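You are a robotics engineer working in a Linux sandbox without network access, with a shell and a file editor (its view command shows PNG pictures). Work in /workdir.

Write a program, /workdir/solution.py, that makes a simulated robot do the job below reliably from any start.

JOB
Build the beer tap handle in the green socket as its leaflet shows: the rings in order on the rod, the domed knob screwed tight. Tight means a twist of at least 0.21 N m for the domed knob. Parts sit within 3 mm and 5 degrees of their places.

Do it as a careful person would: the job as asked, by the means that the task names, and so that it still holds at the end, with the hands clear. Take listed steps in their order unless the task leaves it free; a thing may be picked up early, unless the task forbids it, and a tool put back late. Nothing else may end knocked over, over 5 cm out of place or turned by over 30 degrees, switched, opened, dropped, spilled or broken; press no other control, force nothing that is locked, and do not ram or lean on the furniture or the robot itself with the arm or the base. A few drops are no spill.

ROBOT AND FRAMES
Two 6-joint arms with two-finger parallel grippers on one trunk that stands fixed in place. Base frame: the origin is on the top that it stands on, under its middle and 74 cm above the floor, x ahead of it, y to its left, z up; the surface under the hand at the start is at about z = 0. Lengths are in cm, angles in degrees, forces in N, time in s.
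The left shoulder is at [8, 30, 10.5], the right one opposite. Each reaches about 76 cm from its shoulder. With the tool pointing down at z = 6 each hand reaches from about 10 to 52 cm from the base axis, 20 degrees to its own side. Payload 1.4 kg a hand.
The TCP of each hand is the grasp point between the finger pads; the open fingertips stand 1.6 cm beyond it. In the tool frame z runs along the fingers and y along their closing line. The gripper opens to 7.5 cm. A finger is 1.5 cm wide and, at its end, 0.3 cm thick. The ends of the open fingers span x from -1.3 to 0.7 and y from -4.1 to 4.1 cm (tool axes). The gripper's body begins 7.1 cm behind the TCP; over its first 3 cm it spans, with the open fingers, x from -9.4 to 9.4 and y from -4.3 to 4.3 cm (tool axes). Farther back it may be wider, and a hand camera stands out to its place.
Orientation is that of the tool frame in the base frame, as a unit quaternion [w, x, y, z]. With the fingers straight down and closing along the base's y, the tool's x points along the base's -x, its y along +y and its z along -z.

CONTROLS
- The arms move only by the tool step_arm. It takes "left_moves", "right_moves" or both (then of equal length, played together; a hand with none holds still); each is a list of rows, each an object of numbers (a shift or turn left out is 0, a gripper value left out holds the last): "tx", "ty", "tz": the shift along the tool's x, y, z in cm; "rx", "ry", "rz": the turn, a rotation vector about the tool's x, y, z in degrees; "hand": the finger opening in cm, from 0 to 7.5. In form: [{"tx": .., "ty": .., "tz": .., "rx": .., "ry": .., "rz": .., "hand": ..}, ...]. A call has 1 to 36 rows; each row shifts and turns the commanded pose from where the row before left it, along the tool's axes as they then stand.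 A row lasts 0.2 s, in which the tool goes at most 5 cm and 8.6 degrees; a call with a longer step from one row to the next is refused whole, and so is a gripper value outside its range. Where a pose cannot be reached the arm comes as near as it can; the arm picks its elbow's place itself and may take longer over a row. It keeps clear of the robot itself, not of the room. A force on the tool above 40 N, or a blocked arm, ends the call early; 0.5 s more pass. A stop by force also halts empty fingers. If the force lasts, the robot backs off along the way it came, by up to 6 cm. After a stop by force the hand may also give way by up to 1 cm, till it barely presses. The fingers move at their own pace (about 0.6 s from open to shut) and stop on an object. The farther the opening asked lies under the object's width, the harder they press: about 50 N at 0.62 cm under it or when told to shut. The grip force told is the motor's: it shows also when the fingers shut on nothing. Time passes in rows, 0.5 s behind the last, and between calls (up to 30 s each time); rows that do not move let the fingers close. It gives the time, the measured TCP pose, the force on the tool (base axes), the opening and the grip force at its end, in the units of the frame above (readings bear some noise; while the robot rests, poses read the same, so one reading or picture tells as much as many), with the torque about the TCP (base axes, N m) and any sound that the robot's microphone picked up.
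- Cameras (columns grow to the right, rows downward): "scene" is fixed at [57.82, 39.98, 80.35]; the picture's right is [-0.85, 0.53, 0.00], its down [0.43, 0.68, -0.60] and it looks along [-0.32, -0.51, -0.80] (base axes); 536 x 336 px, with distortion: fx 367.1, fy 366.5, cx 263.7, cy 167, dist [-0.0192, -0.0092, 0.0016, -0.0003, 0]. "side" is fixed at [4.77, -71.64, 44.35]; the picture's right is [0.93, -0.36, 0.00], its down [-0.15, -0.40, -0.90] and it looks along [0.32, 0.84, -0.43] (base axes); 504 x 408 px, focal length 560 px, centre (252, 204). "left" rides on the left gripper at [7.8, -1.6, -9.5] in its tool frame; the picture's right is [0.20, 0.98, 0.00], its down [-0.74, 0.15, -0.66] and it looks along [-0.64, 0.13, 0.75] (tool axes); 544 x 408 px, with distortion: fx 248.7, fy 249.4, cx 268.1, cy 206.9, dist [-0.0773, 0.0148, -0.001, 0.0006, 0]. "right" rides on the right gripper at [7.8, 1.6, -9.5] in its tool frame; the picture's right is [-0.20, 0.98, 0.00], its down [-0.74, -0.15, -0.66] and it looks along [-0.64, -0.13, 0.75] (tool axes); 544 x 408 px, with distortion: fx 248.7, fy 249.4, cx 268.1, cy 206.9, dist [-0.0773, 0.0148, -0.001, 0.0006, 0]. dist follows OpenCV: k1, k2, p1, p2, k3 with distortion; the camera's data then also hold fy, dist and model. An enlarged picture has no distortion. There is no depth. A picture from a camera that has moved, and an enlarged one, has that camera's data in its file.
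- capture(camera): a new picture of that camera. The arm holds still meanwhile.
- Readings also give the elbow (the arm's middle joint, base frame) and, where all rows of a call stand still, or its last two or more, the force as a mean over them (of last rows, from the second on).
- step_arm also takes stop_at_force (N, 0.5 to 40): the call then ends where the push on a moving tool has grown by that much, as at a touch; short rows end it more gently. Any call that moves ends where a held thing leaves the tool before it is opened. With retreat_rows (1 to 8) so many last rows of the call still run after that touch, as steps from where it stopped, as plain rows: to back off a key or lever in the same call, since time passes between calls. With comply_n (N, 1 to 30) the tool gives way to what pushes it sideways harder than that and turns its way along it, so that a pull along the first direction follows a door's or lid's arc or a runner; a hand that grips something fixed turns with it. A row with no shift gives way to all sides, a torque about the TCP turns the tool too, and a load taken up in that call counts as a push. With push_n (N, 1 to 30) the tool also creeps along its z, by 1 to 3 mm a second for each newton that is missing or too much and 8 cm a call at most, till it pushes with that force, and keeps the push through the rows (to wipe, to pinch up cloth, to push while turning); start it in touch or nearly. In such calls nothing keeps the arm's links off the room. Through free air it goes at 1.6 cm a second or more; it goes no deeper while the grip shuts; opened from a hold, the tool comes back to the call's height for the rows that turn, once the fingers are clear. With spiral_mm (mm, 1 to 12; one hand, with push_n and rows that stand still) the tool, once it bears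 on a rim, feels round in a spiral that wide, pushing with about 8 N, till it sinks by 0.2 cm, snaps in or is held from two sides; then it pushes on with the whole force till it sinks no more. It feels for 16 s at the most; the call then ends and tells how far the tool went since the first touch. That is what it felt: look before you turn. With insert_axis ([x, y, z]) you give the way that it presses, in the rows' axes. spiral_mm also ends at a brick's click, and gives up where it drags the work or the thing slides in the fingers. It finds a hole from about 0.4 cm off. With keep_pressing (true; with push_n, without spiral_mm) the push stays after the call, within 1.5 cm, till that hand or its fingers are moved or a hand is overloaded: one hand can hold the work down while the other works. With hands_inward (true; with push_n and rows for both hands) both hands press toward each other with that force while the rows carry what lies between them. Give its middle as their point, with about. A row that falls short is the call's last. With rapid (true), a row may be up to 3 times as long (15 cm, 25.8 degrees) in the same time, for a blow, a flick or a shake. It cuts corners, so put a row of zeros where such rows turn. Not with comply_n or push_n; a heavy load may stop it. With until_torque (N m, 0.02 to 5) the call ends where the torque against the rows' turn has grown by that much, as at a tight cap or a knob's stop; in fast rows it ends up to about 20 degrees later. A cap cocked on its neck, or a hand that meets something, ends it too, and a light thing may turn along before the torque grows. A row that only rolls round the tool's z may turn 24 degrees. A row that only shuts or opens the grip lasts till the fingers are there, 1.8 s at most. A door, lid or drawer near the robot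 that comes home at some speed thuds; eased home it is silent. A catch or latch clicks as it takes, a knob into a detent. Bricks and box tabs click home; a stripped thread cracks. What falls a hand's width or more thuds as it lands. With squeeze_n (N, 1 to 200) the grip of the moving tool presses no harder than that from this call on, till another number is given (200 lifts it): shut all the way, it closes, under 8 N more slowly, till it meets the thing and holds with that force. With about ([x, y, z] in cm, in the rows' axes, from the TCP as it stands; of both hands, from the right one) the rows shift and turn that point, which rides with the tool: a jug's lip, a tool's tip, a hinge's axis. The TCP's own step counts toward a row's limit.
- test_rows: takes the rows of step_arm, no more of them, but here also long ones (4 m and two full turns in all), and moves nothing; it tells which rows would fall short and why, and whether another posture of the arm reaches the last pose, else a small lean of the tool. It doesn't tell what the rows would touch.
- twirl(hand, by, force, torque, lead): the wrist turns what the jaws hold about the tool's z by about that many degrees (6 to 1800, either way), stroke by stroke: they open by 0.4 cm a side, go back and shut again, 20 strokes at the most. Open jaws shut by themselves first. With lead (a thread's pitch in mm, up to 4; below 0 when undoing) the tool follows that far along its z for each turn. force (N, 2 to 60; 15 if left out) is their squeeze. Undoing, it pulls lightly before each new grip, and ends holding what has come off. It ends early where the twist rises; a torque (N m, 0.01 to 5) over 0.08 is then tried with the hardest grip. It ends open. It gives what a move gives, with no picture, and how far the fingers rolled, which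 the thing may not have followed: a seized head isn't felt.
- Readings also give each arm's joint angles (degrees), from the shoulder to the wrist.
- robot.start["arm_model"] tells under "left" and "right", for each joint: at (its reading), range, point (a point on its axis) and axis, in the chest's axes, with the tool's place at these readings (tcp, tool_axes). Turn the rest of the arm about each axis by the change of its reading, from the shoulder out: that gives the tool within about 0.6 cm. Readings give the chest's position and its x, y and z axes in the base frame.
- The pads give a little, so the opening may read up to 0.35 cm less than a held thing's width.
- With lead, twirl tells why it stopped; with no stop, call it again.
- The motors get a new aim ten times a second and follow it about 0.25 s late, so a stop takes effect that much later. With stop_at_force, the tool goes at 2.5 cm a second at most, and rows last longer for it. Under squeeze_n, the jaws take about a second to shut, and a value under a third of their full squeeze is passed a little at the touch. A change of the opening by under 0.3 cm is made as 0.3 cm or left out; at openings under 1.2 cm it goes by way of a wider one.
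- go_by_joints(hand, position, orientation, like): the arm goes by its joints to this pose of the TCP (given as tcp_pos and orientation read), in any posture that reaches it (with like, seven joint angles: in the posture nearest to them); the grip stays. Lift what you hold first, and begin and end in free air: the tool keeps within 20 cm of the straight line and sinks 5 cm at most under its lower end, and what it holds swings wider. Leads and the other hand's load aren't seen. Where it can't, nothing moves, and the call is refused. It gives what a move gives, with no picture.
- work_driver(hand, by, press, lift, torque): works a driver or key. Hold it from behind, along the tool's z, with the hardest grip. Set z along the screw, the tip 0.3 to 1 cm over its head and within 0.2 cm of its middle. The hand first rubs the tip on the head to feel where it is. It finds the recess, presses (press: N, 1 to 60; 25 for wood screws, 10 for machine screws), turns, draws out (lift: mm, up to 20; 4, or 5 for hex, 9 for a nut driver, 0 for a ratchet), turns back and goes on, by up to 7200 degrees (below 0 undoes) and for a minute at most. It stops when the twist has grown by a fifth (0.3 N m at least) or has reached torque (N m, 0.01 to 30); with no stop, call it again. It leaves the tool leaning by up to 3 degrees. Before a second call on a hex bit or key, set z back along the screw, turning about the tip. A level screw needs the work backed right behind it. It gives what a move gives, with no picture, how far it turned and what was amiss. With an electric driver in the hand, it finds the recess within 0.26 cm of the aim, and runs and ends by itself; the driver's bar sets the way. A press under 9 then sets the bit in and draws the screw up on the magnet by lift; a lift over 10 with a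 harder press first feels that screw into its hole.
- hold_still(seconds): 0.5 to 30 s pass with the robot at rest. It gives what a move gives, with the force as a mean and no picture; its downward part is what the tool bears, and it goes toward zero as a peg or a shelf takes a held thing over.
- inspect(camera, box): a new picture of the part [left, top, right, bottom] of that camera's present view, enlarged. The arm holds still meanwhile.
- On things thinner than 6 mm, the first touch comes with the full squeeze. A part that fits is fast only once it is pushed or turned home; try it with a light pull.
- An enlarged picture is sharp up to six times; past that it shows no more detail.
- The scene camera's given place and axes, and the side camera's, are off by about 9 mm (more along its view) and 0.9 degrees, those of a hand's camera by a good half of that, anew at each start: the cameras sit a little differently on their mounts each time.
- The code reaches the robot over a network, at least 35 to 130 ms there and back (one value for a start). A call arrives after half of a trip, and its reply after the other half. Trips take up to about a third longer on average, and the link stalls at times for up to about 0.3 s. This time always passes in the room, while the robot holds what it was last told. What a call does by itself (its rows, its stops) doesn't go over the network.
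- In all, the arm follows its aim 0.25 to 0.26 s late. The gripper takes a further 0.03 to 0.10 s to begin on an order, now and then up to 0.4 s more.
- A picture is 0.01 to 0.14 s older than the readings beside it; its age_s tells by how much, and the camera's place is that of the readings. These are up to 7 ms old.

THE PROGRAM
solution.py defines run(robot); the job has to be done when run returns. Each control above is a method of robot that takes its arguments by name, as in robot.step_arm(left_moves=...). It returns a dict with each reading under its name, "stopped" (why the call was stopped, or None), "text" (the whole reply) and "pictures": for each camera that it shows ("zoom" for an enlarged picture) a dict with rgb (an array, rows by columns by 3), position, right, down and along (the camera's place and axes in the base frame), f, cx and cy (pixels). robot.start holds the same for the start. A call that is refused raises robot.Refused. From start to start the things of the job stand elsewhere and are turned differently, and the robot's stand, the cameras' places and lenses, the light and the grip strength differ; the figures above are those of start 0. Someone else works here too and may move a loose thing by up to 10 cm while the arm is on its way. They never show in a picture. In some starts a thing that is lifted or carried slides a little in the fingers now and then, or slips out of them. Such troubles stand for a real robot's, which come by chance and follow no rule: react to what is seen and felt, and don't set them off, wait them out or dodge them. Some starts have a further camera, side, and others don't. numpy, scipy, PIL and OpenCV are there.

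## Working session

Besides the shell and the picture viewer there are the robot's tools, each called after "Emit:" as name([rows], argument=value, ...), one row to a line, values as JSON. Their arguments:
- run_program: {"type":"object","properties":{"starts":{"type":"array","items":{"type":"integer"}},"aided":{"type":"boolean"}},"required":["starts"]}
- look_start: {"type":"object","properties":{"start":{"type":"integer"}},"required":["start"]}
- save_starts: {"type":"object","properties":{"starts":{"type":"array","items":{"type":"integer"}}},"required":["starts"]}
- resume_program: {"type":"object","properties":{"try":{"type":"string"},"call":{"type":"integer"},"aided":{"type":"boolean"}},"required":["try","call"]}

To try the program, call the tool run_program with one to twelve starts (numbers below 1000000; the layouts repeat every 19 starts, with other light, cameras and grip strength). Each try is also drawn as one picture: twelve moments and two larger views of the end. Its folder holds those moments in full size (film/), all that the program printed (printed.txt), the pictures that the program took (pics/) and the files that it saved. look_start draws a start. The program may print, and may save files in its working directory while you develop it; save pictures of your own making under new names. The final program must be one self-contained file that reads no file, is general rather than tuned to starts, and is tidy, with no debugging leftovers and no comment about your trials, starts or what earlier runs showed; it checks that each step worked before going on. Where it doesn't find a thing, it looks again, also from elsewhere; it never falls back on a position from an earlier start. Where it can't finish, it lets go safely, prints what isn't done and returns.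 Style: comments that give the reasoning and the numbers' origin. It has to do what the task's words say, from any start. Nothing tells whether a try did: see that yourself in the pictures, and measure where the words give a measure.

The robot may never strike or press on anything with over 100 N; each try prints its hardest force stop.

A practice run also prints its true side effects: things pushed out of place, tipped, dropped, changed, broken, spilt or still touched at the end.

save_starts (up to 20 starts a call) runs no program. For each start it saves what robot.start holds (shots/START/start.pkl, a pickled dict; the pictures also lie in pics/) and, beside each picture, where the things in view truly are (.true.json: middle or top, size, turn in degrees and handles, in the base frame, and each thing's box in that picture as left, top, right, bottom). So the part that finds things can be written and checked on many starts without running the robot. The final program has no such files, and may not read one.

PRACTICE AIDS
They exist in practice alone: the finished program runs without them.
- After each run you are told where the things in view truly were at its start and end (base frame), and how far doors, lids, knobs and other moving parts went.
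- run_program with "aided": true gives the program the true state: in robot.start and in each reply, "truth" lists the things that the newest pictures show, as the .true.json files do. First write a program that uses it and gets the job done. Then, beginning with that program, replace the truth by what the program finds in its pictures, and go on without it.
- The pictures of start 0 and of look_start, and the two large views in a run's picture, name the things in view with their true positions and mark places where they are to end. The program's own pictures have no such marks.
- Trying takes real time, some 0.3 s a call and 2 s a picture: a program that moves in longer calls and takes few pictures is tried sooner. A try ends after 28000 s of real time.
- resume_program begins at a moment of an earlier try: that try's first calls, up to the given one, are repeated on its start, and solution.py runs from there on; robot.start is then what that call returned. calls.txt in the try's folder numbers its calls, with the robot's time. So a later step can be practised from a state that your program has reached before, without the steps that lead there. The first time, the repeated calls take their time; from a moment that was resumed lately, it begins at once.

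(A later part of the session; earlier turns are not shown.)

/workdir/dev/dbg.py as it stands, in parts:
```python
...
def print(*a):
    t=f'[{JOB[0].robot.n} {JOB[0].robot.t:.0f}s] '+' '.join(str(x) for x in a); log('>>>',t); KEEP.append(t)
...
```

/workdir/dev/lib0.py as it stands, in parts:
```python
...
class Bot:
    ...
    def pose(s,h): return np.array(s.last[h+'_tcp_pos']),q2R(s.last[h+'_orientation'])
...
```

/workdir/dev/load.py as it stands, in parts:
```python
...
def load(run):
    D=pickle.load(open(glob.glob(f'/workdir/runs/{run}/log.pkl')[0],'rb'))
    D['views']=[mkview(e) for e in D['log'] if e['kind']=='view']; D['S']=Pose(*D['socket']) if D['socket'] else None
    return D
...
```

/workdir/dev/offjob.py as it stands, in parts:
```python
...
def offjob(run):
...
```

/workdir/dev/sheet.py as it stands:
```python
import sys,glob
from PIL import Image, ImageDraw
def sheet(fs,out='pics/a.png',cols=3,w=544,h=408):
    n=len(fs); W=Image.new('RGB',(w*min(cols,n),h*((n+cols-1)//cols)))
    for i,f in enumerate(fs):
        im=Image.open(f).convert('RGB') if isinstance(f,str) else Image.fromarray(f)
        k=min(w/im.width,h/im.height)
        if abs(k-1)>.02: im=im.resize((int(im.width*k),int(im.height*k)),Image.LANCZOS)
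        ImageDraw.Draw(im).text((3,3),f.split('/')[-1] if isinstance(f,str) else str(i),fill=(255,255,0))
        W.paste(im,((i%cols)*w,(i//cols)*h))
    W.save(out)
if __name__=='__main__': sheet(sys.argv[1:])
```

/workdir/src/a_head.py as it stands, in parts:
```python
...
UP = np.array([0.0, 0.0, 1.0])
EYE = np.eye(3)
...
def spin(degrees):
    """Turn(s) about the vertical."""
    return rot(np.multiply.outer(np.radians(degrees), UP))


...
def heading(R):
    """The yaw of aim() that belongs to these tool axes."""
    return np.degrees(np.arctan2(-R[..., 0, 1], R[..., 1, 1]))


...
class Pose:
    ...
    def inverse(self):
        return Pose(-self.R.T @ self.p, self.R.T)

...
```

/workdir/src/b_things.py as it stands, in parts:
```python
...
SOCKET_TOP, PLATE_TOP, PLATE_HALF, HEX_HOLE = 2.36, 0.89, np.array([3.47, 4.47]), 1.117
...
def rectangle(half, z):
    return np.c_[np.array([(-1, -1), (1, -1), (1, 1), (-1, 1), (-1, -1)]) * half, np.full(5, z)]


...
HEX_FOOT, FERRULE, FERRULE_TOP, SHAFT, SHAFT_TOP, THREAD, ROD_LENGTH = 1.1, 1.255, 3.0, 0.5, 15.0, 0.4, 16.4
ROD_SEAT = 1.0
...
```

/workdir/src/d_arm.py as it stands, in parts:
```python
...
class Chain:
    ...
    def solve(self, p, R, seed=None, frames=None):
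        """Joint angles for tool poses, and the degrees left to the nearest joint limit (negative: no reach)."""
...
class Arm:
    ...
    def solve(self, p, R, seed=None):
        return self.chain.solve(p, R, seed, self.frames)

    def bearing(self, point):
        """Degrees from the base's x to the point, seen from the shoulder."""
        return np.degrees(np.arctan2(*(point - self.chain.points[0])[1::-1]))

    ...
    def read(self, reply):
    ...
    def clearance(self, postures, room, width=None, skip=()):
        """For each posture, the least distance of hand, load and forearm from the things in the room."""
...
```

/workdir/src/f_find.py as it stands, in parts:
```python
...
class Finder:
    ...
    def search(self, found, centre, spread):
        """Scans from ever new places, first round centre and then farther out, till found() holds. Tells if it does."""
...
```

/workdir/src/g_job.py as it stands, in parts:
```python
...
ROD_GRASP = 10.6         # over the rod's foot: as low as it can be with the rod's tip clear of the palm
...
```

```bash
cd /workdir && cat src/a_head.py src/b_things.py src/c_vision.py
```

```text
"""Builds the beer tap handle: rod into the socket, six rings onto the rod, knob screwed tight.

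Lengths are in cm, forces in N; angles are in radians unless a name or comment says degrees.
"""
import functools
import itertools
from dataclasses import dataclass

import cv2
import numpy as np
from scipy import ndimage
from scipy.optimize import least_squares
from scipy.spatial.transform import Rotation

UP = np.array([0.0, 0.0, 1.0])
EYE = np.eye(3)


class Trouble(Exception):
    """A step did not work; the message says what was seen or felt."""


# ---------------------------------------------------------------- geometry

def rot(vector):
    return Rotation.from_rotvec(vector).as_matrix()


def rotvec(matrix):
    return Rotation.from_matrix(matrix).as_rotvec()


def unit(v):
    return v / (np.linalg.norm(v, axis=-1, keepdims=True) + 1e-12)


def grid(*axes):
    return np.stack(np.meshgrid(*axes, indexing="ij"), -1).reshape(-1, len(axes))


def spin(degrees):
    """Turn(s) about the vertical."""
    return rot(np.multiply.outer(np.radians(degrees), UP))


def aim(yaw, tilt):
    """Tool axes with the fingers pointing down, leaning by tilt towards the heading yaw (degrees)."""
    return spin(yaw) @ rot(np.multiply.outer(np.radians(tilt), [0, -1, 0])) @ np.diag([-1.0, 1.0, -1.0])


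def heading(R):
    """The yaw of aim() that belongs to these tool axes."""
    return np.degrees(np.arctan2(-R[..., 0, 1], R[..., 1, 1]))


def lean_to(axis):
    """The shortest turn that takes the vertical to this axis."""
    return rot(unit(np.cross(UP, axis)) * np.arccos(np.clip(axis[2], -1, 1)))


def wrap(angle, period):
    return (angle + period / 2) % period - period / 2


@dataclass
class Pose:
    p: np.ndarray
    R: np.ndarray

    def __matmul__(self, other):
        return Pose(self.p + self.R @ other.p, self.R @ other.R)

    def __call__(self, points):
        return self.p + np.asarray(points) @ self.R.T

    def inverse(self):
        return Pose(-self.R.T @ self.p, self.R.T)

    def shifted(self, by):
        return Pose(self.p + by, self.R)

    def turned(self, turn, about):
        return Pose(about + turn @ (self.p - about), turn @ self.R)

    def yaw(self):
        """Degrees from the base's x to the x axis, seen from above."""
        return np.degrees(np.arctan2(self.R[1, 0], self.R[0, 0]))

    def lean(self):
        """Degrees between the z axis and the vertical."""
        return np.degrees(np.arccos(np.clip(self.R[2, 2], -1, 1)))


# ---------------------------------------------------------------- the things of the job

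@dataclass(frozen=True)
class Kind:
    """A turned part, the right way up."""
    name: str
    wall: tuple       # (radius, height) pairs from the foot up
    bore: float
    colour: tuple     # of its top against the table, in logarithms: brightness, warmth, greenness

    @property
    def height(self):
        return self.wall[-1][1]

    @property
    def radius(self):
        return max(r for r, _ in self.wall)

    def corners(self, count=48):
        """Points round the wall; the rims are bevelled, which takes 0.4 mm off at each end."""
        return np.vstack([arc(np.clip(z, 0.04, self.height - 0.04) * UP, r, count)[:, :3] for r, z in self.wall])

    def outline(self, eye):
        rows = [silhouette(self.corners(), eye, 64)]
        for (radius, z), outward in ((self.wall[0], -1), (self.wall[-1], 1)):
            if self.bore and (eye[2] - z) * outward > 0:   # a face that the eye sees adds its bore and its near rim
                near = np.arctan2(eye[1], eye[0])
                rows += [arc(z * UP, self.bore, 20), arc(z * UP - 0.04 * outward * UP, radius, 16, near - 1.3, near + 1.3)]
        return np.vstack(rows)

    def box(self, margin):
        return grid(*[[-self.radius - margin, self.radius + margin]] * 2, [0, self.height])


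# The parts in the leaflet's order, with their measures.
RINGS = [Kind("brown foot ring", ((1.25, 0), (1.45, 2.2)), 0.54, (-0.28, 0.38, -0.06)),
         Kind("pale ring", ((1.45, 0), (1.6, 1.6)), 0.54, (0.5, 0.17, 0.02)),
         Kind("red cone ring", ((1.6, 0), (1.95, 2.4)), 0.54, (-0.13, 0.8, -0.23)),
         Kind("black ring", ((1.95, 0), (2.1, 1.5)), 0.54, (-0.6, -0.02, -0.04)),
         Kind("label barrel", ((2.1, 0), (2.1, 3.0)), 0.54, (0.48, 0.2, 0.03)),
         Kind("oak shoulder ring", ((2.1, 0), (1.6, 1.6)), 0.54, (0.17, 0.58, 0.08))]
KNOB = Kind("domed knob", ((1.6, 0), (1.6, 1.6), (1.48, 2.21), (1.13, 2.73), (0.61, 3.08), (0.01, 3.2)), 0,
            (-0.37, 0.42, -0.07))
PARTS = RINGS + [KNOB]

SOCKET_TOP, PLATE_TOP, PLATE_HALF, HEX_HOLE = 2.36, 0.89, np.array([3.47, 4.47]), 1.117


def hexagon(radius, z):
    return radius * spin(np.arange(7) * 60)[:, :, 0] + z * UP


def rectangle(half, z):
    return np.c_[np.array([(-1, -1), (1, -1), (1, 1), (-1, 1), (-1, -1)]) * half, np.full(5, z)]


def nearest_sides(corners, eye, count):
    return sorted(zip(corners[:-1], corners[1:]), key=lambda side: -(side[0] + side[1])[:2] @ eye[:2])[:count]


def socket_outline(eye):
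    """The four screw heads, the hex hole's rim and the plate's edges against the table."""
    rows = [arc(centre, 0.355, 12) for centre in grid([-2.5, 2.5], [-3.5, 3.5], [1.0])]
    rows.append(path(hexagon(HEX_HOLE, SOCKET_TOP), 8))
    for a, b in nearest_sides(rectangle(PLATE_HALF, 0), eye, 4):
        middle = (a + b) / 2
        lift = 0 if (eye - middle) @ middle > 0 else PLATE_TOP * UP    # a near side shows its foot, a far one its top
        rows.append(line(0.9 * a + 0.1 * middle + lift, 0.9 * b + 0.1 * middle + lift, 14))
    return np.vstack(rows)


HOLDER_TOP, HOLDER_FLOOR = 1.97, 0.4


def holder_outline(eye):
    """The block that the rod starts in: its top, the hole's near rim, and its plate's near screws and edges."""
    near = np.arctan2(eye[1], eye[0])
    screws = sorted(rectangle(2.2, 0.48)[:4], key=lambda centre: -centre @ eye)[:3]
    return np.vstack([path(rectangle(2.1, HOLDER_TOP), 10), arc(HOLDER_TOP * UP, 1.19, 14, near - 1.2, near + 1.2),
                      *(arc(centre, 0.355, 10) for centre in screws),
                      *(line(a, b, 12) for a, b in nearest_sides(rectangle(3.0, 0), eye, 2))])


# The rod, from its foot up: hex foot, ferrule, shaft, thread. In the socket its foot stands 1 cm above the table.
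HEX_FOOT, FERRULE, FERRULE_TOP, SHAFT, SHAFT_TOP, THREAD, ROD_LENGTH = 1.1, 1.255, 3.0, 0.5, 15.0, 0.4, 16.4
ROD_SEAT = 1.0
TIP_HEIGHT = ROD_SEAT + ROD_LENGTH
ROD = Kind("core rod", ((SHAFT, 0), (SHAFT, ROD_LENGTH)), 0, ())


def flanks(eye, radius, low, high, count):
    """The two outer edges of a cylinder about the z axis."""
    near, half = np.arctan2(eye[1], eye[0]), np.arccos(min(radius / np.hypot(eye[0], eye[1]), 1))
    sides = [radius * np.array([np.cos(a), np.sin(a), 0]) for a in (near - half, near + half)]
    return np.vstack([line(side + low * UP, side + high * UP, count) for side in sides])


def tip_outline(eye, bare=4.0):
    """The rod's upper end, bare for this length, about the middle of its end face."""
    return np.vstack([flanks(eye, SHAFT, -bare, SHAFT_TOP - ROD_LENGTH, 14), flanks(eye, THREAD, -1.0, -0.2, 8),
                      arc(0 * UP, 0.31, 20)])


def rod_outline(eye):
    """All that shows of the rod while its foot is in a hole."""
    return np.vstack([arc(FERRULE_TOP * UP, FERRULE, 20), flanks(eye, SHAFT, FERRULE_TOP + 1, SHAFT_TOP, 30),
                      flanks(eye, THREAD, ROD_LENGTH - 1, ROD_LENGTH - 0.2, 4), arc(ROD_LENGTH * UP, 0.31, 10)])


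def foot_outline(eye):
    """The lower end of the held rod. The chrome mirrors its surroundings, so only these edges can be trusted."""
    sides = nearest_sides(hexagon(HEX_FOOT, 0), eye, 3)
    return np.vstack([*(line(a, b, count) for (a, b), count in zip(sides, (12, 12, 6))),
                      *(line(corner, corner + 1.6 * UP, 5) for corner in sides[0]),
                      arc(FERRULE_TOP * UP, FERRULE, 24), flanks(eye, SHAFT, FERRULE_TOP + 0.2, FERRULE_TOP + 3, 8)])


def about(outline, origin):
    """The same outline, about another origin."""
    return lambda eye: outline(eye + origin) - np.r_[origin, 0, 0, 0]

# ---------------------------------------------------------------- pictures

class View:
    """A picture with its lens and the camera's pose (axes: right, down, along)."""

    def __init__(self, picture):
        self.rgb = picture["rgb"]
        axes = np.array([picture["right"], picture["down"], picture["along"]]).T
        self.pose = Pose(np.array(picture["position"], float), Rotation.from_matrix(axes).as_matrix())
        self.f = np.array([picture["f"], picture.get("fy", picture["f"])])
        self.centre = np.array([picture["cx"], picture["cy"]]) - 0.5   # pixel middles at whole numbers
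        self.dist = np.array(picture.get("dist", np.zeros(5)), float)
        self.size = np.array(self.rgb.shape[1::-1])
        self.hidden = np.zeros(self.rgb.shape[:2], np.uint8)           # 1 where the own hand is in the way
        self.q = None                                                  # the arm's joints at the time
        # Logarithms make an edge as strong in shadow as in light; the 20 keeps dark grain down.
        self.log = np.log(cv2.GaussianBlur(self.rgb.astype(np.float32), (0, 0), 0.9) + 20)

    def project(self, local):
        """Pixels of points given in the camera's axes."""
        x, y = np.moveaxis(local[..., :2] / np.maximum(local[..., 2:], 0.01), -1, 0)
        k1, k2, p1, p2, k3 = self.dist
        r2 = np.minimum(x * x + y * y, 3)
        gain = 1 + k1 * r2 + k2 * r2 ** 2 + k3 * r2 ** 3
        bent = [x * gain + 2 * p1 * x * y + p2 * (r2 + 2 * x * x), y * gain + p1 * (r2 + 2 * y * y) + 2 * p2 * x * y]
        return np.stack(bent, -1) * self.f + self.centre

    def pixels(self, points):
        return self.project((np.asarray(points) - self.pose.p) @ self.pose.R)

    def rays(self, pixels):
        xy = (np.atleast_2d(pixels).astype(float) - self.centre) / self.f
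        xy = cv2.undistortPoints(xy[:, None], EYE, self.dist)[:, 0]
        return unit(np.c_[xy, np.ones(len(xy))] @ self.pose.R.T)

    def set_down(self, pose, height):
        """Slides an upright thing along the line of sight to its point at this height, till it stands on the table."""
        ray = pose(height * UP) - self.pose.p
        return pose.shifted(-ray * pose.p[2] / ray[2])

    def shows(self, pixels, margin=3):
        """Whether these pixels lie in the picture and off the hand."""
        inside = ((pixels > margin) & (pixels < self.size - 1 - margin)).all(-1)
        u, v = np.moveaxis(np.clip(pixels, 0, self.size - 1).astype(int), -1, 0)
        return inside & (self.hidden[v, u] == 0)

    def sample(self, pixels, image=None):
        image = self.log if image is None else image
        flat = np.asarray(pixels, np.float32).reshape(len(pixels), -1, 2)
        values = cv2.remap(image, flat[..., 0], flat[..., 1], cv2.INTER_LINEAR, borderMode=cv2.BORDER_REPLICATE)
        return values.reshape(np.shape(pixels)[:-1] + image.shape[2:])

    def normals(self, points, tangents):
        pixels = self.pixels(points)
        along = unit(self.pixels(points + 0.01 * tangents) - pixels)
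        return pixels, along[:, ::-1] * [-1, 1]

    def edges(self, pixels, normals, span):
        """Offset and weight (0 to 1) of the nearest clear edge within span pixels along each normal."""
        steps = np.arange(-span - 1, span + 1.01, 0.5)
        across = pixels[:, None] + normals[:, None] * steps[:, None]
        sideways = normals[:, None, ::-1] * [1, -1]
        profile = sum(self.sample(across + k * sideways) for k in (-1.5, 0, 1.5)) / 3
        slope, steps = np.linalg.norm(profile[:, 4:] - profile[:, :-4], axis=2), steps[2:-2]
        middle = slope[:, 1:-1]
        peaks = np.pad(middle * ((middle >= slope[:, :-2]) & (middle > slope[:, 2:])), ((0, 0), (1, 1)))
        best = np.argmax(np.minimum(peaks, 0.25) * np.exp(-0.5 * (steps / (0.6 * span)) ** 2), 1)
        best, row = np.clip(best, 1, len(steps) - 2), np.arange(len(best))
        a, b, c = (slope[row, best + k] for k in (-1, 0, 1))
        offsets = steps[best] + 0.5 * np.clip(0.5 * (a - c) / np.minimum(a - 2 * b + c, -1e-6), -1, 1)
        return offsets, np.clip((peaks[row, best] - 0.02) / 0.08, 0, 1) * self.shows(pixels)


# An outline is an array of rows (point, tangent) in a thing's own axes.

def arc(centre, radius, count, start=0.0, end=2 * np.pi):
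    a = start + (np.arange(count) + 0.5) / count * (end - start)
    return np.c_[centre + radius * np.c_[np.cos(a), np.sin(a), 0 * a], -np.sin(a), np.cos(a), 0 * a]


def line(start, end, count):
    start, end = np.array(start, float), np.array(end, float)
    part = (np.arange(count)[:, None] + 0.5) / count
    return np.c_[start + part * (end - start), np.tile(unit(end - start), (count, 1))]


def path(corners, count):
    return np.vstack([line(a, b, count) for a, b in zip(corners[:-1], corners[1:])])


def silhouette(points, eye, count):
    """The outer outline of a convex body with these corner points, as seen from eye."""
    facing = lean_to(unit(points.mean(0) - eye))
    local = (points - eye) @ facing
    flat = local[:, :2] / local[:, 2:]
    hull = cv2.convexHull(flat.astype(np.float32), returnPoints=False)[:, 0]
    hull = np.r_[hull, hull[0]]
    run = np.r_[0, np.cumsum(np.linalg.norm(np.diff(flat[hull], axis=0), axis=1))]
    at = (np.arange(count) + 0.5) / count * run[-1]
    side = np.searchsorted(run, at) - 1
    a, b = points[hull[side]], points[hull[side + 1]]
    return np.c_[a + (b - a) * ((at - run[side]) / (run[side + 1] - run[side]))[:, None], unit(b - a)]


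def placed(outline, view, pose):
    """Points and tangents, in the view's frame of reference, of the outline that a thing at pose shows."""
    rows = outline(pose.inverse()(view.pose.p))
    return pose(rows[:, :3]), rows[:, 3:] @ pose.R.T


def match(view, outline, poses, reach):
    """Slides each pose's outline over the picture by up to reach cm. Gives the best one and its edge score."""
    distance = np.linalg.norm(poses[0].p - view.pose.p)
    scale = view.f[0] / distance
    step = max(1.0, scale / 14)                                        # cells of about 0.7 mm
    small = cv2.resize(view.log, None, fx=1 / step, fy=1 / step, interpolation=cv2.INTER_AREA)
    gx, gy = (cv2.Sobel(small, cv2.CV_32F, *order) / 4 for order in ((1, 0), (0, 1)))
    # Doubled angles, so that an edge counts the same whichever side is brighter.
    field = np.dstack([(gx * gx - gy * gy).sum(2), 2 * (gx * gy).sum(2)])
    field /= np.linalg.norm(field, axis=2, keepdims=True) + 0.08 ** 2
    k = int(reach * scale / step) + 1
    field = np.pad(cv2.GaussianBlur(field, (0, 0), 1.0), ((2 * k, 2 * k), (2 * k, 2 * k), (0, 0)))
    best = (-1.0, poses[0])
    for pose in poses:
        pixels, normals = view.normals(*placed(outline, view, pose))
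        score = np.zeros((2 * k + 1, 2 * k + 1), np.float32)
        for (u, v), (nu, nv) in zip(np.round((pixels + 0.5) / step - 0.5).astype(int) + k, normals):
            if 0 <= u < field.shape[1] - 2 * k and 0 <= v < field.shape[0] - 2 * k:
                score += field[v:v + 2 * k + 1, u:u + 2 * k + 1] @ np.float32([nu * nu - nv * nv, 2 * nu * nv])
        if score.max() / len(pixels) > best[0]:
            v, u = np.unravel_index(score.argmax(), score.shape)
            ray = view.rays(view.pixels(pose.p) + np.array([u - k, v - k]) * step)[0]
            best = (score.max() / len(pixels), Pose(view.pose.p + ray * np.linalg.norm(pose.p - view.pose.p), pose.R))
    return best[1], best[0]


def fit(sights, pose, spread, prior=None, spans=(10, 6, 4, 3, 2, 2)):
    """Moves a thing's pose till its outlines lie on the pictures' edges.

    sights: (view, outline) pairs. spread: how far the pose may plausibly lie from prior, as three shifts and
    three turns in the prior's axes. Gives the pose and the share of the visible outline that lies on edges.
    """
    prior, stiffness = prior or pose, np.diag(1 / np.square(spread))
    for span in spans:
        slopes, gaps, weights, visible = [], [], [], 0
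        for view, outline in sights:
            points, tangents = placed(outline, view, pose)
            pixels, normals = view.normals(points, tangents)
            moves = [*prior.R.T, *(np.cross(axis, points - pose.p) for axis in prior.R.T)]
            slopes.append(np.array([((view.pixels(points + 1e-4 * m) - pixels) * normals).sum(1) for m in moves]).T * 1e4)
            gap, weight = view.edges(pixels, normals, span)
            gaps.append(gap)
            weights.append(weight)
            visible += max(view.shows(pixels).sum(), len(pixels) / 2)
        slope, gap, weight = np.vstack(slopes), np.concatenate(gaps), np.concatenate(weights)
        off = np.r_[(pose.p - prior.p) @ prior.R, rotvec(pose.R @ prior.R.T) @ prior.R]
        move = np.zeros(6)
        for _ in range(8):                                             # reweighting drops the stray edges
            trust = weight / (1 + ((slope @ move - gap) / max(0.5, span / 4)) ** 2) ** 2
            move = np.linalg.solve(slope.T @ (slope * trust[:, None]) + stiffness, slope.T @ (trust * gap) - stiffness @ off)
        pose = Pose(pose.p + prior.R @ move[:3], rot(prior.R @ move[3:]) @ pose.R)
    return pose, np.sum(on_edge(view, pose, slope @ move - gap, weight)) / visible


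def on_edge(view, pose, gap, weight):
    """Which points of an outline have a clear edge within a pixel, or within 0.35 mm."""
    return (np.abs(gap) < max(1.0, 0.035 * view.f[0] / np.linalg.norm(pose.p - view.pose.p))) & (weight > 0.2)



def locate(view, outline, poses, reach, spread):
    """Finds a thing that lies within reach of one of the poses; a misfit is weighed against the first of them."""
    return fit([(view, outline)], match(view, outline, poses, reach)[0], spread, poses[0], (18, 14, 10, 8, 6, 4, 3, 2, 2))
```

```bash
cd /workdir && cat dev/dbg.py dev/offjob.py dev/ed.py dev/show.py; cat build.sh; ls runs/025_start57 runs/025_start57/film
```

```text
# ======================= development only
import pickle, time, traceback
np.set_printoptions(precision=2,suppress=True,linewidth=170)
LOG=[]; TRUTH={}; NOTE=['']; JOB=[]; LINES=[]; KEEP=[]
_print=print
def log(*a): LINES.append(' '.join(str(x) for x in a))
def print(*a):
    t=f'[{JOB[0].robot.n} {JOB[0].robot.t:.0f}s] '+' '.join(str(x) for x in a); log('>>>',t); KEEP.append(t)
def _truth(r):
    for t in r.get('truth') or []:
        if t['name'] not in('leaflet','pale slat'): TRUTH[t['name']]=t
class Spy:
    def __init__(s,robot): s._r=robot; s.start=robot.start; s.Refused=robot.Refused; s.n=0; s.t=0; _truth(robot.start); s.rod0=TRUTH.get('core rod')
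    def __getattr__(s,name):
        f=getattr(s._r,name)
        def g(**k):
            r=f(**k); s.n+=1; _truth(r); s.t=r.get('time',s.t)
            for key in r:
                if 'sound' in key and r[key]: log('SOUND',s.n,r[key])
            for l in r['text'].split('\n'):
                if 'sound' in l.lower() or 'thud' in l or 'crack' in l: log('SOUND',s.n,l[:150])
            if r.get('stopped'): log('STOP',s.n,r['stopped'])
            return r
        return g
_look=Arm.look
def look(self,points=None):
    v=_look(self,points)
    LOG.append(dict(kind='view',n=self.robot.n,arm=self.name,wide=points is None,q=v.q,pose=(v.pose.p,v.pose.R),tool=(self.tool().p,self.tool().R),f=v.f,c=v.centre,dist=v.dist,rgb=v.rgb,hidden=np.packbits(v.hidden),width=self.width,truth=dict(TRUTH),note=NOTE[0]))
    v.entry=LOG[-1]; v.entry['i']=len(LOG)-1
    return v
Arm.look=look
def dump(job):
    S=None if job.socket is None else (job.socket.p,job.socket.R)
    pickle.dump(dict(log=LOG,socket=S,posts=job.room.posts,map=None if job.room.map is None else np.float16(job.room.map),start={k:v for k,v in job.robot.start.items()},arms={a.name:dict(errors=a.errors,tcp=a.tcp_in_camera,sightings=[(q,p.p,p.R,m) for q,p,m in a.sightings]) for a in job.arms}),open('log.pkl','wb'))
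    open('trace.txt','w').write('\n'.join(LINES)+'\n')
def W(job):
    S0=(np.round((np.array(job.robot.rod0['centre'])-[3,3,0])/5)*5+[3-5.5,3+12,0])*[1,1,0]
    return job.socket@Pose(-S0,EYE)
def trace(self,what,name,view,outline,pose,share,odd=None):
    if odd is not None and share-.04*odd<.45 and len(self.loose)>1 and sys._getframe(2).f_code.co_name!='fetch': return
    view.entry.setdefault('fits',[]).append((what,name,placed(outline,view,pose)[0],(pose.p,pose.R),share)); view.entry['note']=what+' '+name
    txt=f'[{self.robot.n} v{view.entry["i"]} {view.entry["arm"][0]}] {what} {name[:5]} {share:.2f} lean {pose.lean():.1f} yaw {pose.yaw():.0f}'+('' if odd is None else f' odd {odd:.1f}')
    if self.socket is not None: txt+=' at %s'%(pose.p-self.socket.p)
    if TRUTH and self.socket is not None:
        if name in TRUTH and what!='tip':
            t=TRUTH[name]; txt+=' err %s t%d'%(pose(UP*t['size'][2]/2)-W(self)(t['centre']),t['tilt'])
        elif what[:3] in('rod','foo'):
            t=TRUTH['core rod']; mid={'rod':7.4,'foot':8.2-ROD_GRASP}.get(what,8.2); txt+=' err %s t%d yawerr %.1f'%(pose(mid*UP)-W(self)(t['centre']),t['tilt'],wrap(pose.yaw()-self.socket.yaw()-t['yaw']-90,60))
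    log(txt)
import sys
Finder.trace=trace
def trace_knob(self,h,t): log(f'[{self.robot.n}] knob h {h:.2f} T {t:.2f} F {self.right.force} w {self.right.width}')
Job.trace_knob=trace_knob
_sink=Job.sink
def sink(self,arm,top,start,depth,step,give=.5):
    r=_sink(self,arm,top,start,depth,step,give); log(f'   sink {r:.2f} of {start:.2f}..{depth:.2f} F{arm.force}'); return r
Job.sink=sink
_init=Job.__init__
def init(self,robot): _init(self,robot); JOB.append(self)
Job.__init__=init
def _wrap(name):
    f=getattr(Job,name)
    def g(self,*a,**k):
        log(f'[{self.robot.n} {self.robot.t:.0f}s] -- {name}',*[getattr(x,'name',None) or (round(float(x)) if np.isscalar(x) else '') for x in a]); return f(self,*a,**k)
    setattr(Job,name,g)
for _n in ('calibrate','search','find_rod','take_rod','pick','put_down','recover','chart'): _wrap(_n)
_run=run
def run(robot):
    try: _run(Spy(robot))
    except Exception: KEEP.append(traceback.format_exc()[-700:]); log(traceback.format_exc())
    finally:
        dump(JOB[0]); _print('\n'.join(KEEP),'cpu %.0f'%time.process_time())
exec(open('/workdir/dev/load.py').read())
class R: pass
def offjob(run):
    D=load(run); r=R(); r.start=D['start']; j=Job(r); j.socket=D['S']; j.room.map=np.float32(D['map']); j.room.least_height=2.4
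    for a in j.arms:
        a.errors=D['arms'][a.name]['errors']; a.tcp_in_camera=D['arms'][a.name]['tcp']; a.sightings=[0]*5
    W=world(D); T={t['name']:t for t in D['start']['truth']}
    j.room.posts.update({k:v for k,v in D['posts'].items() if k in('plate','boss','holder','rod','stack')})
    for k in PARTS:
        if k.name in T: j.note(k,Pose(W(T[k.name]['centre'])*[1,1,0],EYE))
    return j,D
def sub(p,old,new):
    s=open(p).read(); assert s.count(old)>=1,(p,old[:60]); open(p,'w').write(s.replace(old,new))
def between(p,a,b,new):
    s=open(p).read(); i=s.index(a); j=s.index(b,i) if b else len(s); open(p,'w').write(s[:i]+new+s[j:])
A,B,C,D,E,F,G=['/workdir/src/'+n+'.py' for n in('a_head','b_things','c_vision','d_arm','e_room','f_find','g_job')]
# usage: show.py run:view ... ; draws fits
import sys
exec(open('/workdir/dev/load.py').read())
ims=[]; cache={}
for a in sys.argv[1:]:
    run,i=a.split(':'); run=run.replace('_','_start')
    D=cache.setdefault(run,None) or load(run); cache[run]=D
    v=D['views'][int(i)]; im=np.uint8(np.clip(255*(v.rgb/255.)**0.65,0,255))
    for f in v.e.get('fits',[]): im=draw(v,f[2],im)
    cv2.putText(im,a,(4,16),0,.55,(255,255,0),1)
    ims.append(cv2.resize(im,(544,408)))
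while len(ims)%3: ims.append(0*ims[0])
im=np.vstack([np.hstack(ims[i:i+3]) for i in range(0,len(ims),3)])
cv2.imwrite('/workdir/pics/a.png',im[...,::-1])
#!/bin/sh
# usage: ./build.sh [extra files appended]
cd /workdir && cat src/a_*.py src/c_*.py src/b_*.py src/d_*.py src/e_*.py src/f_*.py src/g_*.py "$@" 2>/dev/null > solution.py; python3 -m py_compile solution.py && wc -l solution.py
runs/025_start57:
calls.txt
film
film.png
log.pkl
pics
printed.txt
solution.py
trace.txt

runs/025_start57/film:
00_0s.png
01_12s.png
02_27s.png
03_48s.png
04_62s.png
05_77s.png
06_91s.png
07_105s.png
08_117s.png
09_138s.png
10_154s.png
11_162s.png
```

```bash
cd /workdir && cat dev/load.py && cat > dev/t40.py <<'E'
exec(open('/workdir/dev/offjob.py').read())
j,D=offjob('025_start57')
print('socket',j.socket.p,j.socket.yaw(), j.room.posts)
v=D['views'][47]; e=v.e
tool=Pose(*e['tool']); pose=Pose(*e['fits'][0][3])
grip=tool.inverse()@pose@Pose(-ROD_GRASP*UP,EYE)
arm=j.right; arm.load=grip(rectangle(FERRULE,0)); arm.width=1
def poses(yaw): return [Pose(j.socket.p + z * UP, spin(yaw)) @ grip.inverse() for z in (SOCKET_TOP + 1.2, ROD_SEAT)]
off=heading(poses(0)[0].R); print('offset',off,'bearing',arm.bearing(j.socket.p))
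for yaw in np.arange(-180,180,10):
    P=poses(yaw); q,s=arm.solve(np.array([t.p for t in P]),np.array([t.R for t in P]))
    print(yaw,'h %.0f'%heading(P[0].R),s.round(1),arm.clearance(q,j.room,5,["rod","table","plate","boss"]).round(2))
E
python3 dev/t40.py
```

```text
import glob,pickle,sys,time
sys.path.insert(0,'/workdir/dev')
from sheet import sheet
for f in sorted(glob.glob('/workdir/src/[ac]_*.py'))+sorted(glob.glob('/workdir/src/[bdefg]_*.py')): exec(compile(open(f).read(),f,'exec'))
np.set_printoptions(precision=2,suppress=True,linewidth=170)
def mkview(e):
    v=View(dict(rgb=e['rgb'],position=e['pose'][0],right=e['pose'][1][:,0],down=e['pose'][1][:,1],along=e['pose'][1][:,2],f=e['f'][0],fy=e['f'][1],cx=e['c'][0]+.5,cy=e['c'][1]+.5,dist=e['dist']))
    v.hidden=np.unpackbits(e['hidden'])[:v.hidden.size].reshape(v.hidden.shape); v.q=e['q']; v.e=e; return v
def load(run):
    D=pickle.load(open(glob.glob(f'/workdir/runs/{run}/log.pkl')[0],'rb'))
    D['views']=[mkview(e) for e in D['log'] if e['kind']=='view']; D['S']=Pose(*D['socket']) if D['socket'] else None
    return D
def draw(v,P,im=None,col=(0,255,255)):
    im=v.rgb.copy() if im is None else im
    for u in v.pixels(P):
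        if 0<=u[0]<im.shape[1]-1 and 0<=u[1]<im.shape[0]-1: im[int(round(u[1])),int(round(u[0]))]=col
    return im
def pfit(curves,x0,sig,spans=(10,8,6,4,3,2,2)):
    x=np.array(x0,float); xp=x.copy(); sig=np.array(sig,float)
    pix=lambda x:np.vstack([v.pixels(r[:,:3]) for v,r in curves(x)])
    for span in spans:
        N=[];G=[];W=[]
        for v,r in curves(x):
            uv,n=v.normals(r[:,:3],r[:,3:]); g,w=v.edges(uv,n,span); N.append(n);G.append(g);W.append(w)
        N=np.vstack(N);G=np.concatenate(G);W=np.concatenate(W); u0=pix(x)
        J=np.array([((pix(x+np.eye(len(x))[i]*1e-5)-u0)*N).sum(1)/1e-5 for i in range(len(x))]).T; d=np.zeros(len(x))
        for it in range(8):
            w=W/(1+((J@d-G)/max(.5,span/4))**2)**2; H=J.T@(J*w[:,None])+np.diag(1/sig**2); d=np.linalg.solve(H,J.T@(w*G)-(x-xp)/sig**2)
        x=x+d
    return x,np.mean((np.abs(J@d-G)<1)&(W>.2)),np.sqrt(np.diag(np.linalg.inv(H)))
def world(D):
    rod=[t for t in D['start']['truth'] if t['name']=='core rod'][0]
    S0=(np.round((np.array(rod['centre'])-[3,3,0])/5)*5+[3-5.5,3+12,0])*[1,1,0]
    return D['S']@Pose(-S0,EYE)
socket [38.55 -4.75 -0.  ] 0.02387051398895932 {'right base': (np.float64(6.0), np.float64(-30.0), 6, 14), 'left base': (np.float64(6.0), np.float64(30.0), 6, 14), 'column': (np.float64(0.0), np.float64(0.0), 6, 60), 'plate': (np.float64(38.54982041603874), np.float64(-4.753660073302462), 5.4, 1.1), 'boss': (np.float64(38.54982041603874), np.float64(-4.753660073302462), 2.0, 2.36), 'holder': (np.float64(43.97544748469276), np.float64(-16.55349219355646), 3.2, 1.97), 'rod': (np.float64(43.97544748469276), np.float64(-16.55349219355646), 0.6, 17), 'brown foot ring': (np.float64(48.54144550525244), np.float64(15.350504372816538), 1.45, 2.2), 'pale ring': (np.float64(31.057653505094176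), np.float64(-23.5567830846149), 1.6, 1.6), 'red cone ring': (np.float64(35.454736789878616), np.float64(-16.554950568289676), 1.95, 2.4), 'black ring': (np.float64(38.542154625496686), np.float64(13.646338329840278), 2.1, 1.5), 'label barrel': (np.float64(46.24490364298455), np.float64(7.049546869320263), 2.1, 3.0), 'oak shoulder ring': (np.float64(34.54552958695428), np.float64(5.544672556599821), 2.1, 1.6), 'domed knob': (np.float64(47.03915423064943), np.float64(20.849878966918276), 1.6, 3.2)}
offset 2.1967616926461164 bearing 37.7979240818116
-180 h -178 [-99.  -32.1] [2.82 6.75]
-170 h -168 [-99.  -40.4] [5.68 5.47]
-160 h -158 [-99. -99.] [6.14 5.  ]
-150 h -148 [-99. -99.] [6.65 3.97]
-140 h -138 [-99. -99.] [6.67 3.98]
-130 h -128 [-99. -99.] [6.18 4.17]
-120 h -118 [-99. -42.] [5.69 5.27]
-110 h -108 [-99.  -33.2] [1.35 6.72]
-100 h -98 [-99.  -27.3] [3.57 7.24]
-90 h -88 [-33.4 -21.8] [7.03 7.35]
-80 h -78 [-25. -16.] [7.78 7.52]
-70 h -68 [-17.8  -9.9] [7.99 7.74]
-60 h -58 [-10.8  -3.6] [7.82 7.58]
-50 h -48 [-4.   2.8] [7.65 7.39]
-40 h -38 [2.6 9.1] [7.52 7.26]
-30 h -28 [ 8.8 15.1] [7.45 7.19]
-20 h -18 [14.4 20.6] [7.44 7.18]
-10 h -8 [19.3 25.3] [7.5  7.23]
0 h 2 [23.3 29.3] [7.61 7.35]
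10 h 12 [26.4 32.3] [7.78 7.52]
20 h 22 [28.5 34.4] [7.99 7.74]
30 h 32 [29.6 35.5] [7.82 7.58]
40 h 42 [29.6 35.5] [7.65 7.39]
50 h 52 [28.7 34.6] [7.52 7.26]
60 h 62 [26.7 32.6] [7.45 7.19]
70 h 72 [23.7 29.7] [7.44 7.18]
80 h 82 [19.8 25.8] [7.5  7.24]
90 h 92 [14.9 21.1] [7.61 7.35]
100 h 102 [ 9.4 15.6] [7.78 7.52]
110 h 112 [3.2 9.7] [7.99 7.74]
120 h 122 [-3.4  3.3] [7.82 7.58]
130 h 132 [-10.2  -3.1] [7.65 7.39]
140 h 142 [-17.2  -9.4] [7.52 7.26]
150 h 152 [-24.4 -15.5] [7.45 7.19]
160 h 162 [-32.4 -21.3] [7.34 7.18]
170 h 172 [-99.  -26.8] [3.28 6.96]
```

View /workdir/runs/025_start57/film/08_117s.png

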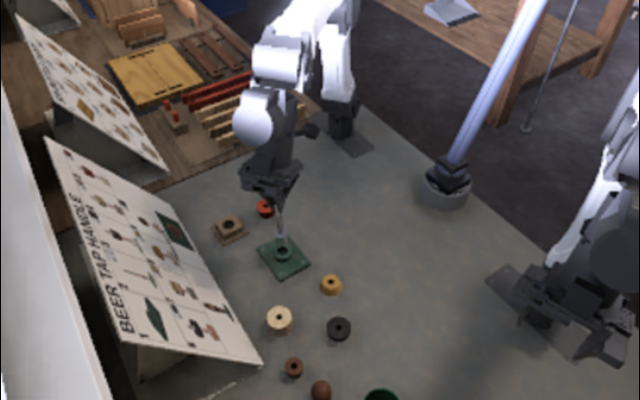

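```bash
cd /workdir && cat > dev/t41.py <<'E'
exec(open('/workdir/dev/load.py').read())
D=load('025_start57')
for k,v in D['posts'].items(): print(k,np.array(v))
E
python3 dev/t41.py; python3 dev/show.py 025_57:36 025_57:25 025_57:33; grep -h recognise runs/02[0-5]_*/trace.txt | awk '{print}' | python3 -c "
import sys,re
import numpy as np
T=[];F=[]
for l in sys.stdin:
    m=re.search(r'recognise (.{5}) ([\d.]+) .*odd ([\d.]+) at \[(.*?)\] err \[(.*?)\]',l)
    if not m: continue
    at=np.array(m[4].split(),float); err=np.array(m[5].split(),float)
    s=float(m[2])-.04*float(m[3])-.3*max(abs(at[2])-.5,0)
    (T if np.hypot(*err[:2])<1.2 else F).append((s,l.strip()))
print(len(T),len(F)); print(np.percentile([t[0] for t in T],[0,1,2,5,10,50]))
for s,l in sorted(F)[::-1][:15]: print('F %.2f'%s,l)
for s,l in sorted(T)[:15]: print('T %.2f'%s,l)
"
```

```text
right base [  6.37 -29.69   6.    14.  ]
left base [ 7.2  30.68  6.   14.  ]
column [ 0.78  0.49  6.   60.  ]
plate [38.55 -4.75  5.4   1.1 ]
boss [38.55 -4.75  2.    2.36]
red cone ring [ 35.41 -16.43   1.95   2.4 ]
oak shoulder ring [34.33  5.7   2.1   1.6 ]
black ring [40.67 -4.94  2.1   1.5 ]
pale ring [ 30.96 -23.44   1.6    1.6 ]
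label barrel [46.07  7.37  2.1   3.  ]
holder [ 43.98 -16.55   3.2    1.97]
rod [ 43.98 -16.55   0.6   17.  ]
brown foot ring [48.42 15.86  1.45  2.2 ]
domed knob [46.82 21.34  1.6   3.2 ]
473 51
[0.46    0.5944  0.61888 0.6952  0.76    0.89   ]
F 0.57 [56 v29 r] recognise pale  0.74 lean 0.0 yaw 0 odd 4.3 at [-10.5    3.98  -0.07] err [-6.53 14.48 -0.07] t0
F 0.56 [51 v25 r] recognise pale  0.68 lean 0.0 yaw 0 odd 3.0 at [-15.48   0.52  -0.45] err [-0.38  9.74 -0.45] t0
F 0.56 [60 v33 r] recognise oak s 0.70 lean 0.0 yaw 0 odd 3.6 at [-14.26 -20.99   0.12] err [-9.22 -2.69  0.12] t0
F 0.55 [61 v32 r] recognise domed 0.56 lean 0.0 yaw 0 odd 0.2 at [-12.25  -2.65  -0.11] err [-10.43 -15.58  -0.11] t0
F 0.55 [65 v36 r] recognise black 0.57 lean 0.1 yaw 0 odd 0.5 at [ 2.12 -0.19 -0.4 ] err [  2.12 -18.59  -0.45] t0
F 0.54 [54 v28 r] recognise oak s 0.67 lean 0.0 yaw 0 odd 3.2 at [-15.15  -9.23   0.1 ] err [ 0.37 -9.6   0.1 ] t0
F 0.54 [56 v29 r] recognise pale  0.72 lean 0.0 yaw -0 odd 4.5 at [-10.57   3.9    0.04] err [-6.6  14.41  0.04] t0
F 0.54 [54 v28 r] recognise oak s 0.66 lean 0.0 yaw 0 odd 3.0 at [ -2.32 -26.68   0.11] err [ -0.45 -15.99   0.11] t0
F 0.54 [69 v39 l] recognise oak s 0.65 lean 0.0 yaw -0 odd 2.8 at [-12.3  -0.6   0.1] err [-1.63 -6.61  0.1 ] t0
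F 0.54 [53 v27 r] recognise oak s 0.66 lean 0.0 yaw -0 odd 3.1 at [ -4.91 -19.18   0.11] err [-10.82 -25.94   0.11] t0
F 0.53 [63 v35 r] recognise oak s 0.69 lean 0.0 yaw 0 odd 4.0 at [ -3.89 -10.56   0.06] err [  6.61 -14.53   0.06] t0
F 0.53 [53 v27 r] recognise oak s 0.66 lean 0.0 yaw 0 odd 3.3 at [ -7.48 -18.91   0.11] err [ -3.4  -29.17   0.11] t0
F 0.52 [54 v28 r] recognise domed 0.62 lean 0.0 yaw 0 odd 2.5 at [ -9.92 -15.3   -0.  ] err [-20.24 -15.65  -0.  ] t0
F 0.52 [49 v23 r] recognise pale  0.68 lean 0.0 yaw 0 odd 4.0 at [-15.3    0.55  -0.45] err [-0.2   9.77 -0.45] t0
F 0.52 [53 v27 r] recognise oak s 0.67 lean 0.0 yaw 0 odd 3.8 at [ 10.06 -12.97   0.13] err [ 8.01 12.9   0.13] t0
T 0.46 [60 v33 r] recognise oak s 0.52 lean 0.0 yaw -0 odd 1.5 at [ 11.53 -13.37  -0.12] err [-0.03  0.11 -0.12] t0
T 0.48 [54 v28 r] recognise oak s 0.54 lean 0.0 yaw -0 odd 1.4 at [ 11.58 -13.43  -0.07] err [ 0.02  0.05 -0.07] t0
T 0.57 [66 v37 r] recognise red c 0.58 lean 0.0 yaw -0 odd 0.2 at [15.   22.78 -0.05] err [-0.12  0.06 -0.05] t0
T 0.57 [65 v37 r] recognise oak s 0.61 lean 0.0 yaw -0 odd 0.9 at [ 11.53 -13.67  -0.03] err [-0.03 -0.19 -0.03] t0
T 0.58 [60 v33 r] recognise label 0.58 lean 0.0 yaw -0 odd 0.0 at [-7.09 22.96  0.2 ] err [0.03 0.11 0.2 ] t0
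T 0.60 [51 v25 r] recognise oak s 0.60 lean 0.0 yaw 0 odd 0.0 at [ 11.42 -13.56   0.07] err [-0.06 -0.    0.07] t0
T 0.60 [67 v38 r] recognise pale  0.60 lean 0.0 yaw 0 odd 0.0 at [ -3.93 -22.38   0.01] err [-0.3  -0.09  0.01] t0
T 0.60 [870 v448 r] recognise domed 0.62 lean 0.0 yaw 0 odd 0.5 at [-0.63 29.58  0.02] err [-0.29 -0.12  0.02] t0
T 0.62 [358 v85 r] recognise oak s 0.62 lean 0.0 yaw -0 odd 0.1 at [ 11.6  -13.54   0.01] err [0.12 0.02 0.01] t0
T 0.62 [287 v74 r] recognise label 0.69 lean 0.1 yaw 0 odd 1.8 at [ 2.83 17.54 -0.03] err [ 0.01  0.21 -0.03] t0
T 0.62 [52 v26 r] recognise brown 0.76 lean 0.0 yaw 0 odd 3.5 at [-1.78 -9.96 -0.08] err [ 0.01 -0.02 -0.08] t0
T 0.62 [57 v31 r] recognise label 0.62 lean 0.0 yaw -0 odd 0.0 at [  1.07 -22.46   0.05] err [ 0.13 -0.01  0.05] t0
T 0.63 [55 v29 r] recognise pale  0.63 lean 0.0 yaw 0 odd 0.1 at [ 10.1  -12.99   0.1 ] err [-0.06  0.06  0.1 ] t0
T 0.64 [53 v27 r] recognise pale  0.65 lean 0.1 yaw -0 odd 0.3 at [ 10.03 -12.95   0.16] err [-0.19  0.05  0.16] t0
T 0.64 [281 v73 r] recognise label 0.71 lean 0.0 yaw 0 odd 1.7 at [-6.04 28.91 -0.04] err [-0.17 -0.02 -0.04] t0
```

```bash
cd /workdir && grep -n -A40 "pick.*oak" runs/025_start60/trace.txt | cut -c1-200 | head -90
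```

```text
120:[336 378s] -- pick right oak shoulder ring -21 25
121-   sink 0.81 of 0.50..1.80 F[-0.5  1.2  4.7]
122-STOP 346 stopped in row 3 (right hand): the held thing left the tool; the commanded pose is now the measured one
123->>> [346 390s] Trouble with the oak shoulder ring: the right arm stopped short: stopped in row 3 (right hand): the held thing left the tool; the commanded pose is now the measured one.
124-[346 390s] -- recover
125-[354 v83 r] sits oak s 0.22 lean 0.1 yaw -0 at [-0.12  0.02 14.5 ] err [-1.97 25.88 14.5 ] t0
126-[356 v84 r] sits oak s 0.25 lean 0.1 yaw 0 at [ 0.08  0.04 16.81] err [-1.77 25.9  16.81] t0
127-[356 411s] -- search   12
128-[360 v87 r] recognise oak s 0.80 lean 0.0 yaw -0 odd 0.0 at [  1.75 -25.95   0.09] err [-0.1  -0.09  0.09] t0
129-[362 v89 r] recognise domed 0.92 lean 0.0 yaw -0 odd 0.1 at [10.2   0.27 -0.02] err [-0.11 -0.13 -0.02] t0
130-[371 v95 r] recognise oak s 0.77 lean 0.0 yaw 0 odd 0.1 at [  1.82 -26.11   0.03] err [-0.03 -0.25  0.03] t0
131:[371 420s] -- pick right oak shoulder ring -21 25
132-   sink 0.86 of 0.50..1.80 F[-0.7  0.8  6.6]
133-STOP 381 stopped in row 4 (right hand): the held thing left the tool; the commanded pose is now the measured one
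134->>> [381 434s] Trouble with the oak shoulder ring: the right arm stopped short: stopped in row 4 (right hand): the held thing left the tool; the commanded pose is now the measured one.
135-[381 434s] -- recover
136-[389 v96 r] sits oak s 0.22 lean 0.2 yaw 0 at [-0.13  0.12 14.38] err [-1.77 25.98 14.38] t0
137-[391 v97 r] sits oak s 0.23 lean 0.2 yaw 0 at [ 0.01 -0.08 14.4 ] err [-1.63 25.77 14.4 ] t0
138-[391 448s] -- search   12
139-[394 v99 r] recognise oak s 0.74 lean 0.0 yaw -0 odd 0.0 at [  1.61 -25.95   0.1 ] err [-0.03 -0.09  0.1 ] t0
140-[402 v104 r] recognise oak s 0.77 lean 0.0 yaw -0 odd 0.0 at [  1.59 -26.06   0.  ] err [-0.06 -0.2   0.  ] t0
141:[402 460s] -- pick right oak shoulder ring -21 25
142-   sink 0.82 of 0.50..1.80 F[ 0.4 -1.3  7. ]
143-STOP 412 stopped in row 4 (right hand): the held thing left the tool; the commanded pose is now the measured one
144->>> [412 472s] Trouble with the oak shoulder ring: the right arm stopped short: stopped in row 4 (right hand): the held thing left the tool; the commanded pose is now the measured one.
145-[412 472s] -- recover
146-[420 v105 r] sits oak s 0.15 lean 0.1 yaw 0 at [-0.05 -0.03 14.38] err [-1.49 25.82 14.38] t0
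147-[422 v106 r] sits oak s 0.35 lean 0.0 yaw 0 at [-0.08  0.06 14.31] err [-1.53 25.91 14.31] t0
148-[422 487s] -- search   12
149-[425 v108 r] recognise oak s 0.73 lean 0.0 yaw -0 odd 0.0 at [  1.4  -25.9    0.07] err [-0.05 -0.04  0.07] t0
150-[435 v115 r] recognise oak s 0.79 lean 0.0 yaw 0 odd 0.1 at [  1.4  -26.07   0.05] err [-0.05 -0.22  0.05] t0
151:[435 497s] -- pick right oak shoulder ring -21 25
152-   sink 0.88 of 0.50..1.80 F[0.4 0.  9.5]
153-[447 v116 r] in hand oak s 0.78 lean 0.5 yaw -21 at [  0.79 -25.89   4.59] err [-0.05 -0.15  0.09] t1
154-[449 v117 r] in hand oak s 0.86 lean 0.3 yaw 24 at [-0.14  0.18 19.55] err [-0.04  0.08 -0.05] t1
155-[449 v117 r] tip oak s 0.94 lean 0.0 yaw 23 at [-0.05  0.04 17.39]
156-   sink 2.75 of 0.00..2.60 F[1.5 1.7 1.2]
157-   sink 3.07 of 2.60..3.10 F[3.3 1.3 2.7]
158-[469 v118 r] sits oak s 0.72 lean 0.5 yaw 0 at [-0.18  0.04 14.62] err [-0.19  0.04 -0.08] t0
159-[469 532s] -- search   12
160-[473 v119 r] recognise domed 1.00 lean 0.0 yaw 0 odd 0.4 at [10.41  0.27 -0.07] err [ 0.09 -0.13 -0.07] t0
161-[473 538s] -- pick right domed knob 59 25
162-   sink 0.44 of 0.50..0.50 F[0.9 0.5 0.4]
163-[479 v120 r] in hand domed 0.83 lean 0.5 yaw 59 at [10.31  0.23  3.97] err [-0.01 -0.09 -0.03] t0
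164-[481 v121 r] in hand domed 0.88 lean 0.2 yaw 24 at [-0.04 -0.04 19.66] err [ 0.05 -0.15 -0.04] t1
165-[481 v121 r] tip domed 0.91 lean 0.0 yaw 24 at [ 0.02 -0.1  17.4 ]
166-   sink 0.78 of 0.00..1.50 F[1.9 1.5 5.1]
167-[495] knob h 16.98 T 0.08 F [-3.7 -3.2 -3.6] w 3.08
168-[502] knob h 16.94 T 0.12 F [-0.1 -1.  -0.5] w 3.08
169-[509] knob h 16.90 T 0.10 F [-0.3 -3.3  0.4] w 3.13
170-[516] knob h 16.87 T 0.10 F [-4.1 -3.9  0.1] w 3.11
171-[523] knob h 16.83 T 0.08 F [-1.9 -2.8 -0.7] w 3.09
172-[529] knob h 16.79 T 0.11 F [ 0.  -0.7  2.3] w 3.13
173-[535] knob h 16.75 T 0.10 F [-2.  -1.5 -1.3] w 3.09
174-[540] knob h 16.71 T 0.14 F [-3.1 -2.7  0.6] w 3.11
175-[546] knob h 16.68 T 0.14 F [-2.5 -2.7  0.3] w 3.13
176-[551] knob h 16.64 T 0.08 F [-3.6 -2.7  0. ] w 3.09
177-[557] knob h 16.60 T 0.11 F [-4.9 -4.2 -0.5] w 3.13
178-[564] knob h 16.56 T 0.12 F [-3.3 -3.  -0.4] w 3.13
179-[569] knob h 16.52 T 0.09 F [-4.6 -4.  -0.3] w 3.08
180-[576] knob h 16.48 T 0.08 F [-3.5 -2.9 -0.4] w 3.13
181-[583] knob h 16.45 T 0.11 F [-1.9 -2.3 -0.1] w 3.13
182-[590] knob h 16.41 T 0.08 F [-2.6 -2.1 -0.5] w 3.09
183-[596] knob h 16.37 T 0.08 F [-4.  -4.1 -0.5] w 3.13
184-[603] knob h 16.33 T 0.10 F [-2.5 -2.2 -0.8] w 3.11
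185-[609] knob h 16.30 T 0.00 F [ 3.2 -0.2  4.6] w 3.06
186-[610] knob h 16.30 T -0.01 F [3.1 0.3 2.8] w 3.06
187-[611] knob h 16.30 T 0.00 F [3.8 1.  3.8] w 3.06
188-[612] knob h 16.30 T -0.02 F [3.8 0.2 5.4] w 3.06
189-[613] knob h 16.30 T -0.01 F [3.  0.7 2.1] w 3.06
190-[614] knob h 16.30 T 0.00 F [3.9 0.8 3.8] w 3.06
191-[615] knob h 16.30 T -0.02 F [2.7 0.7 1.9] w 3.06
```

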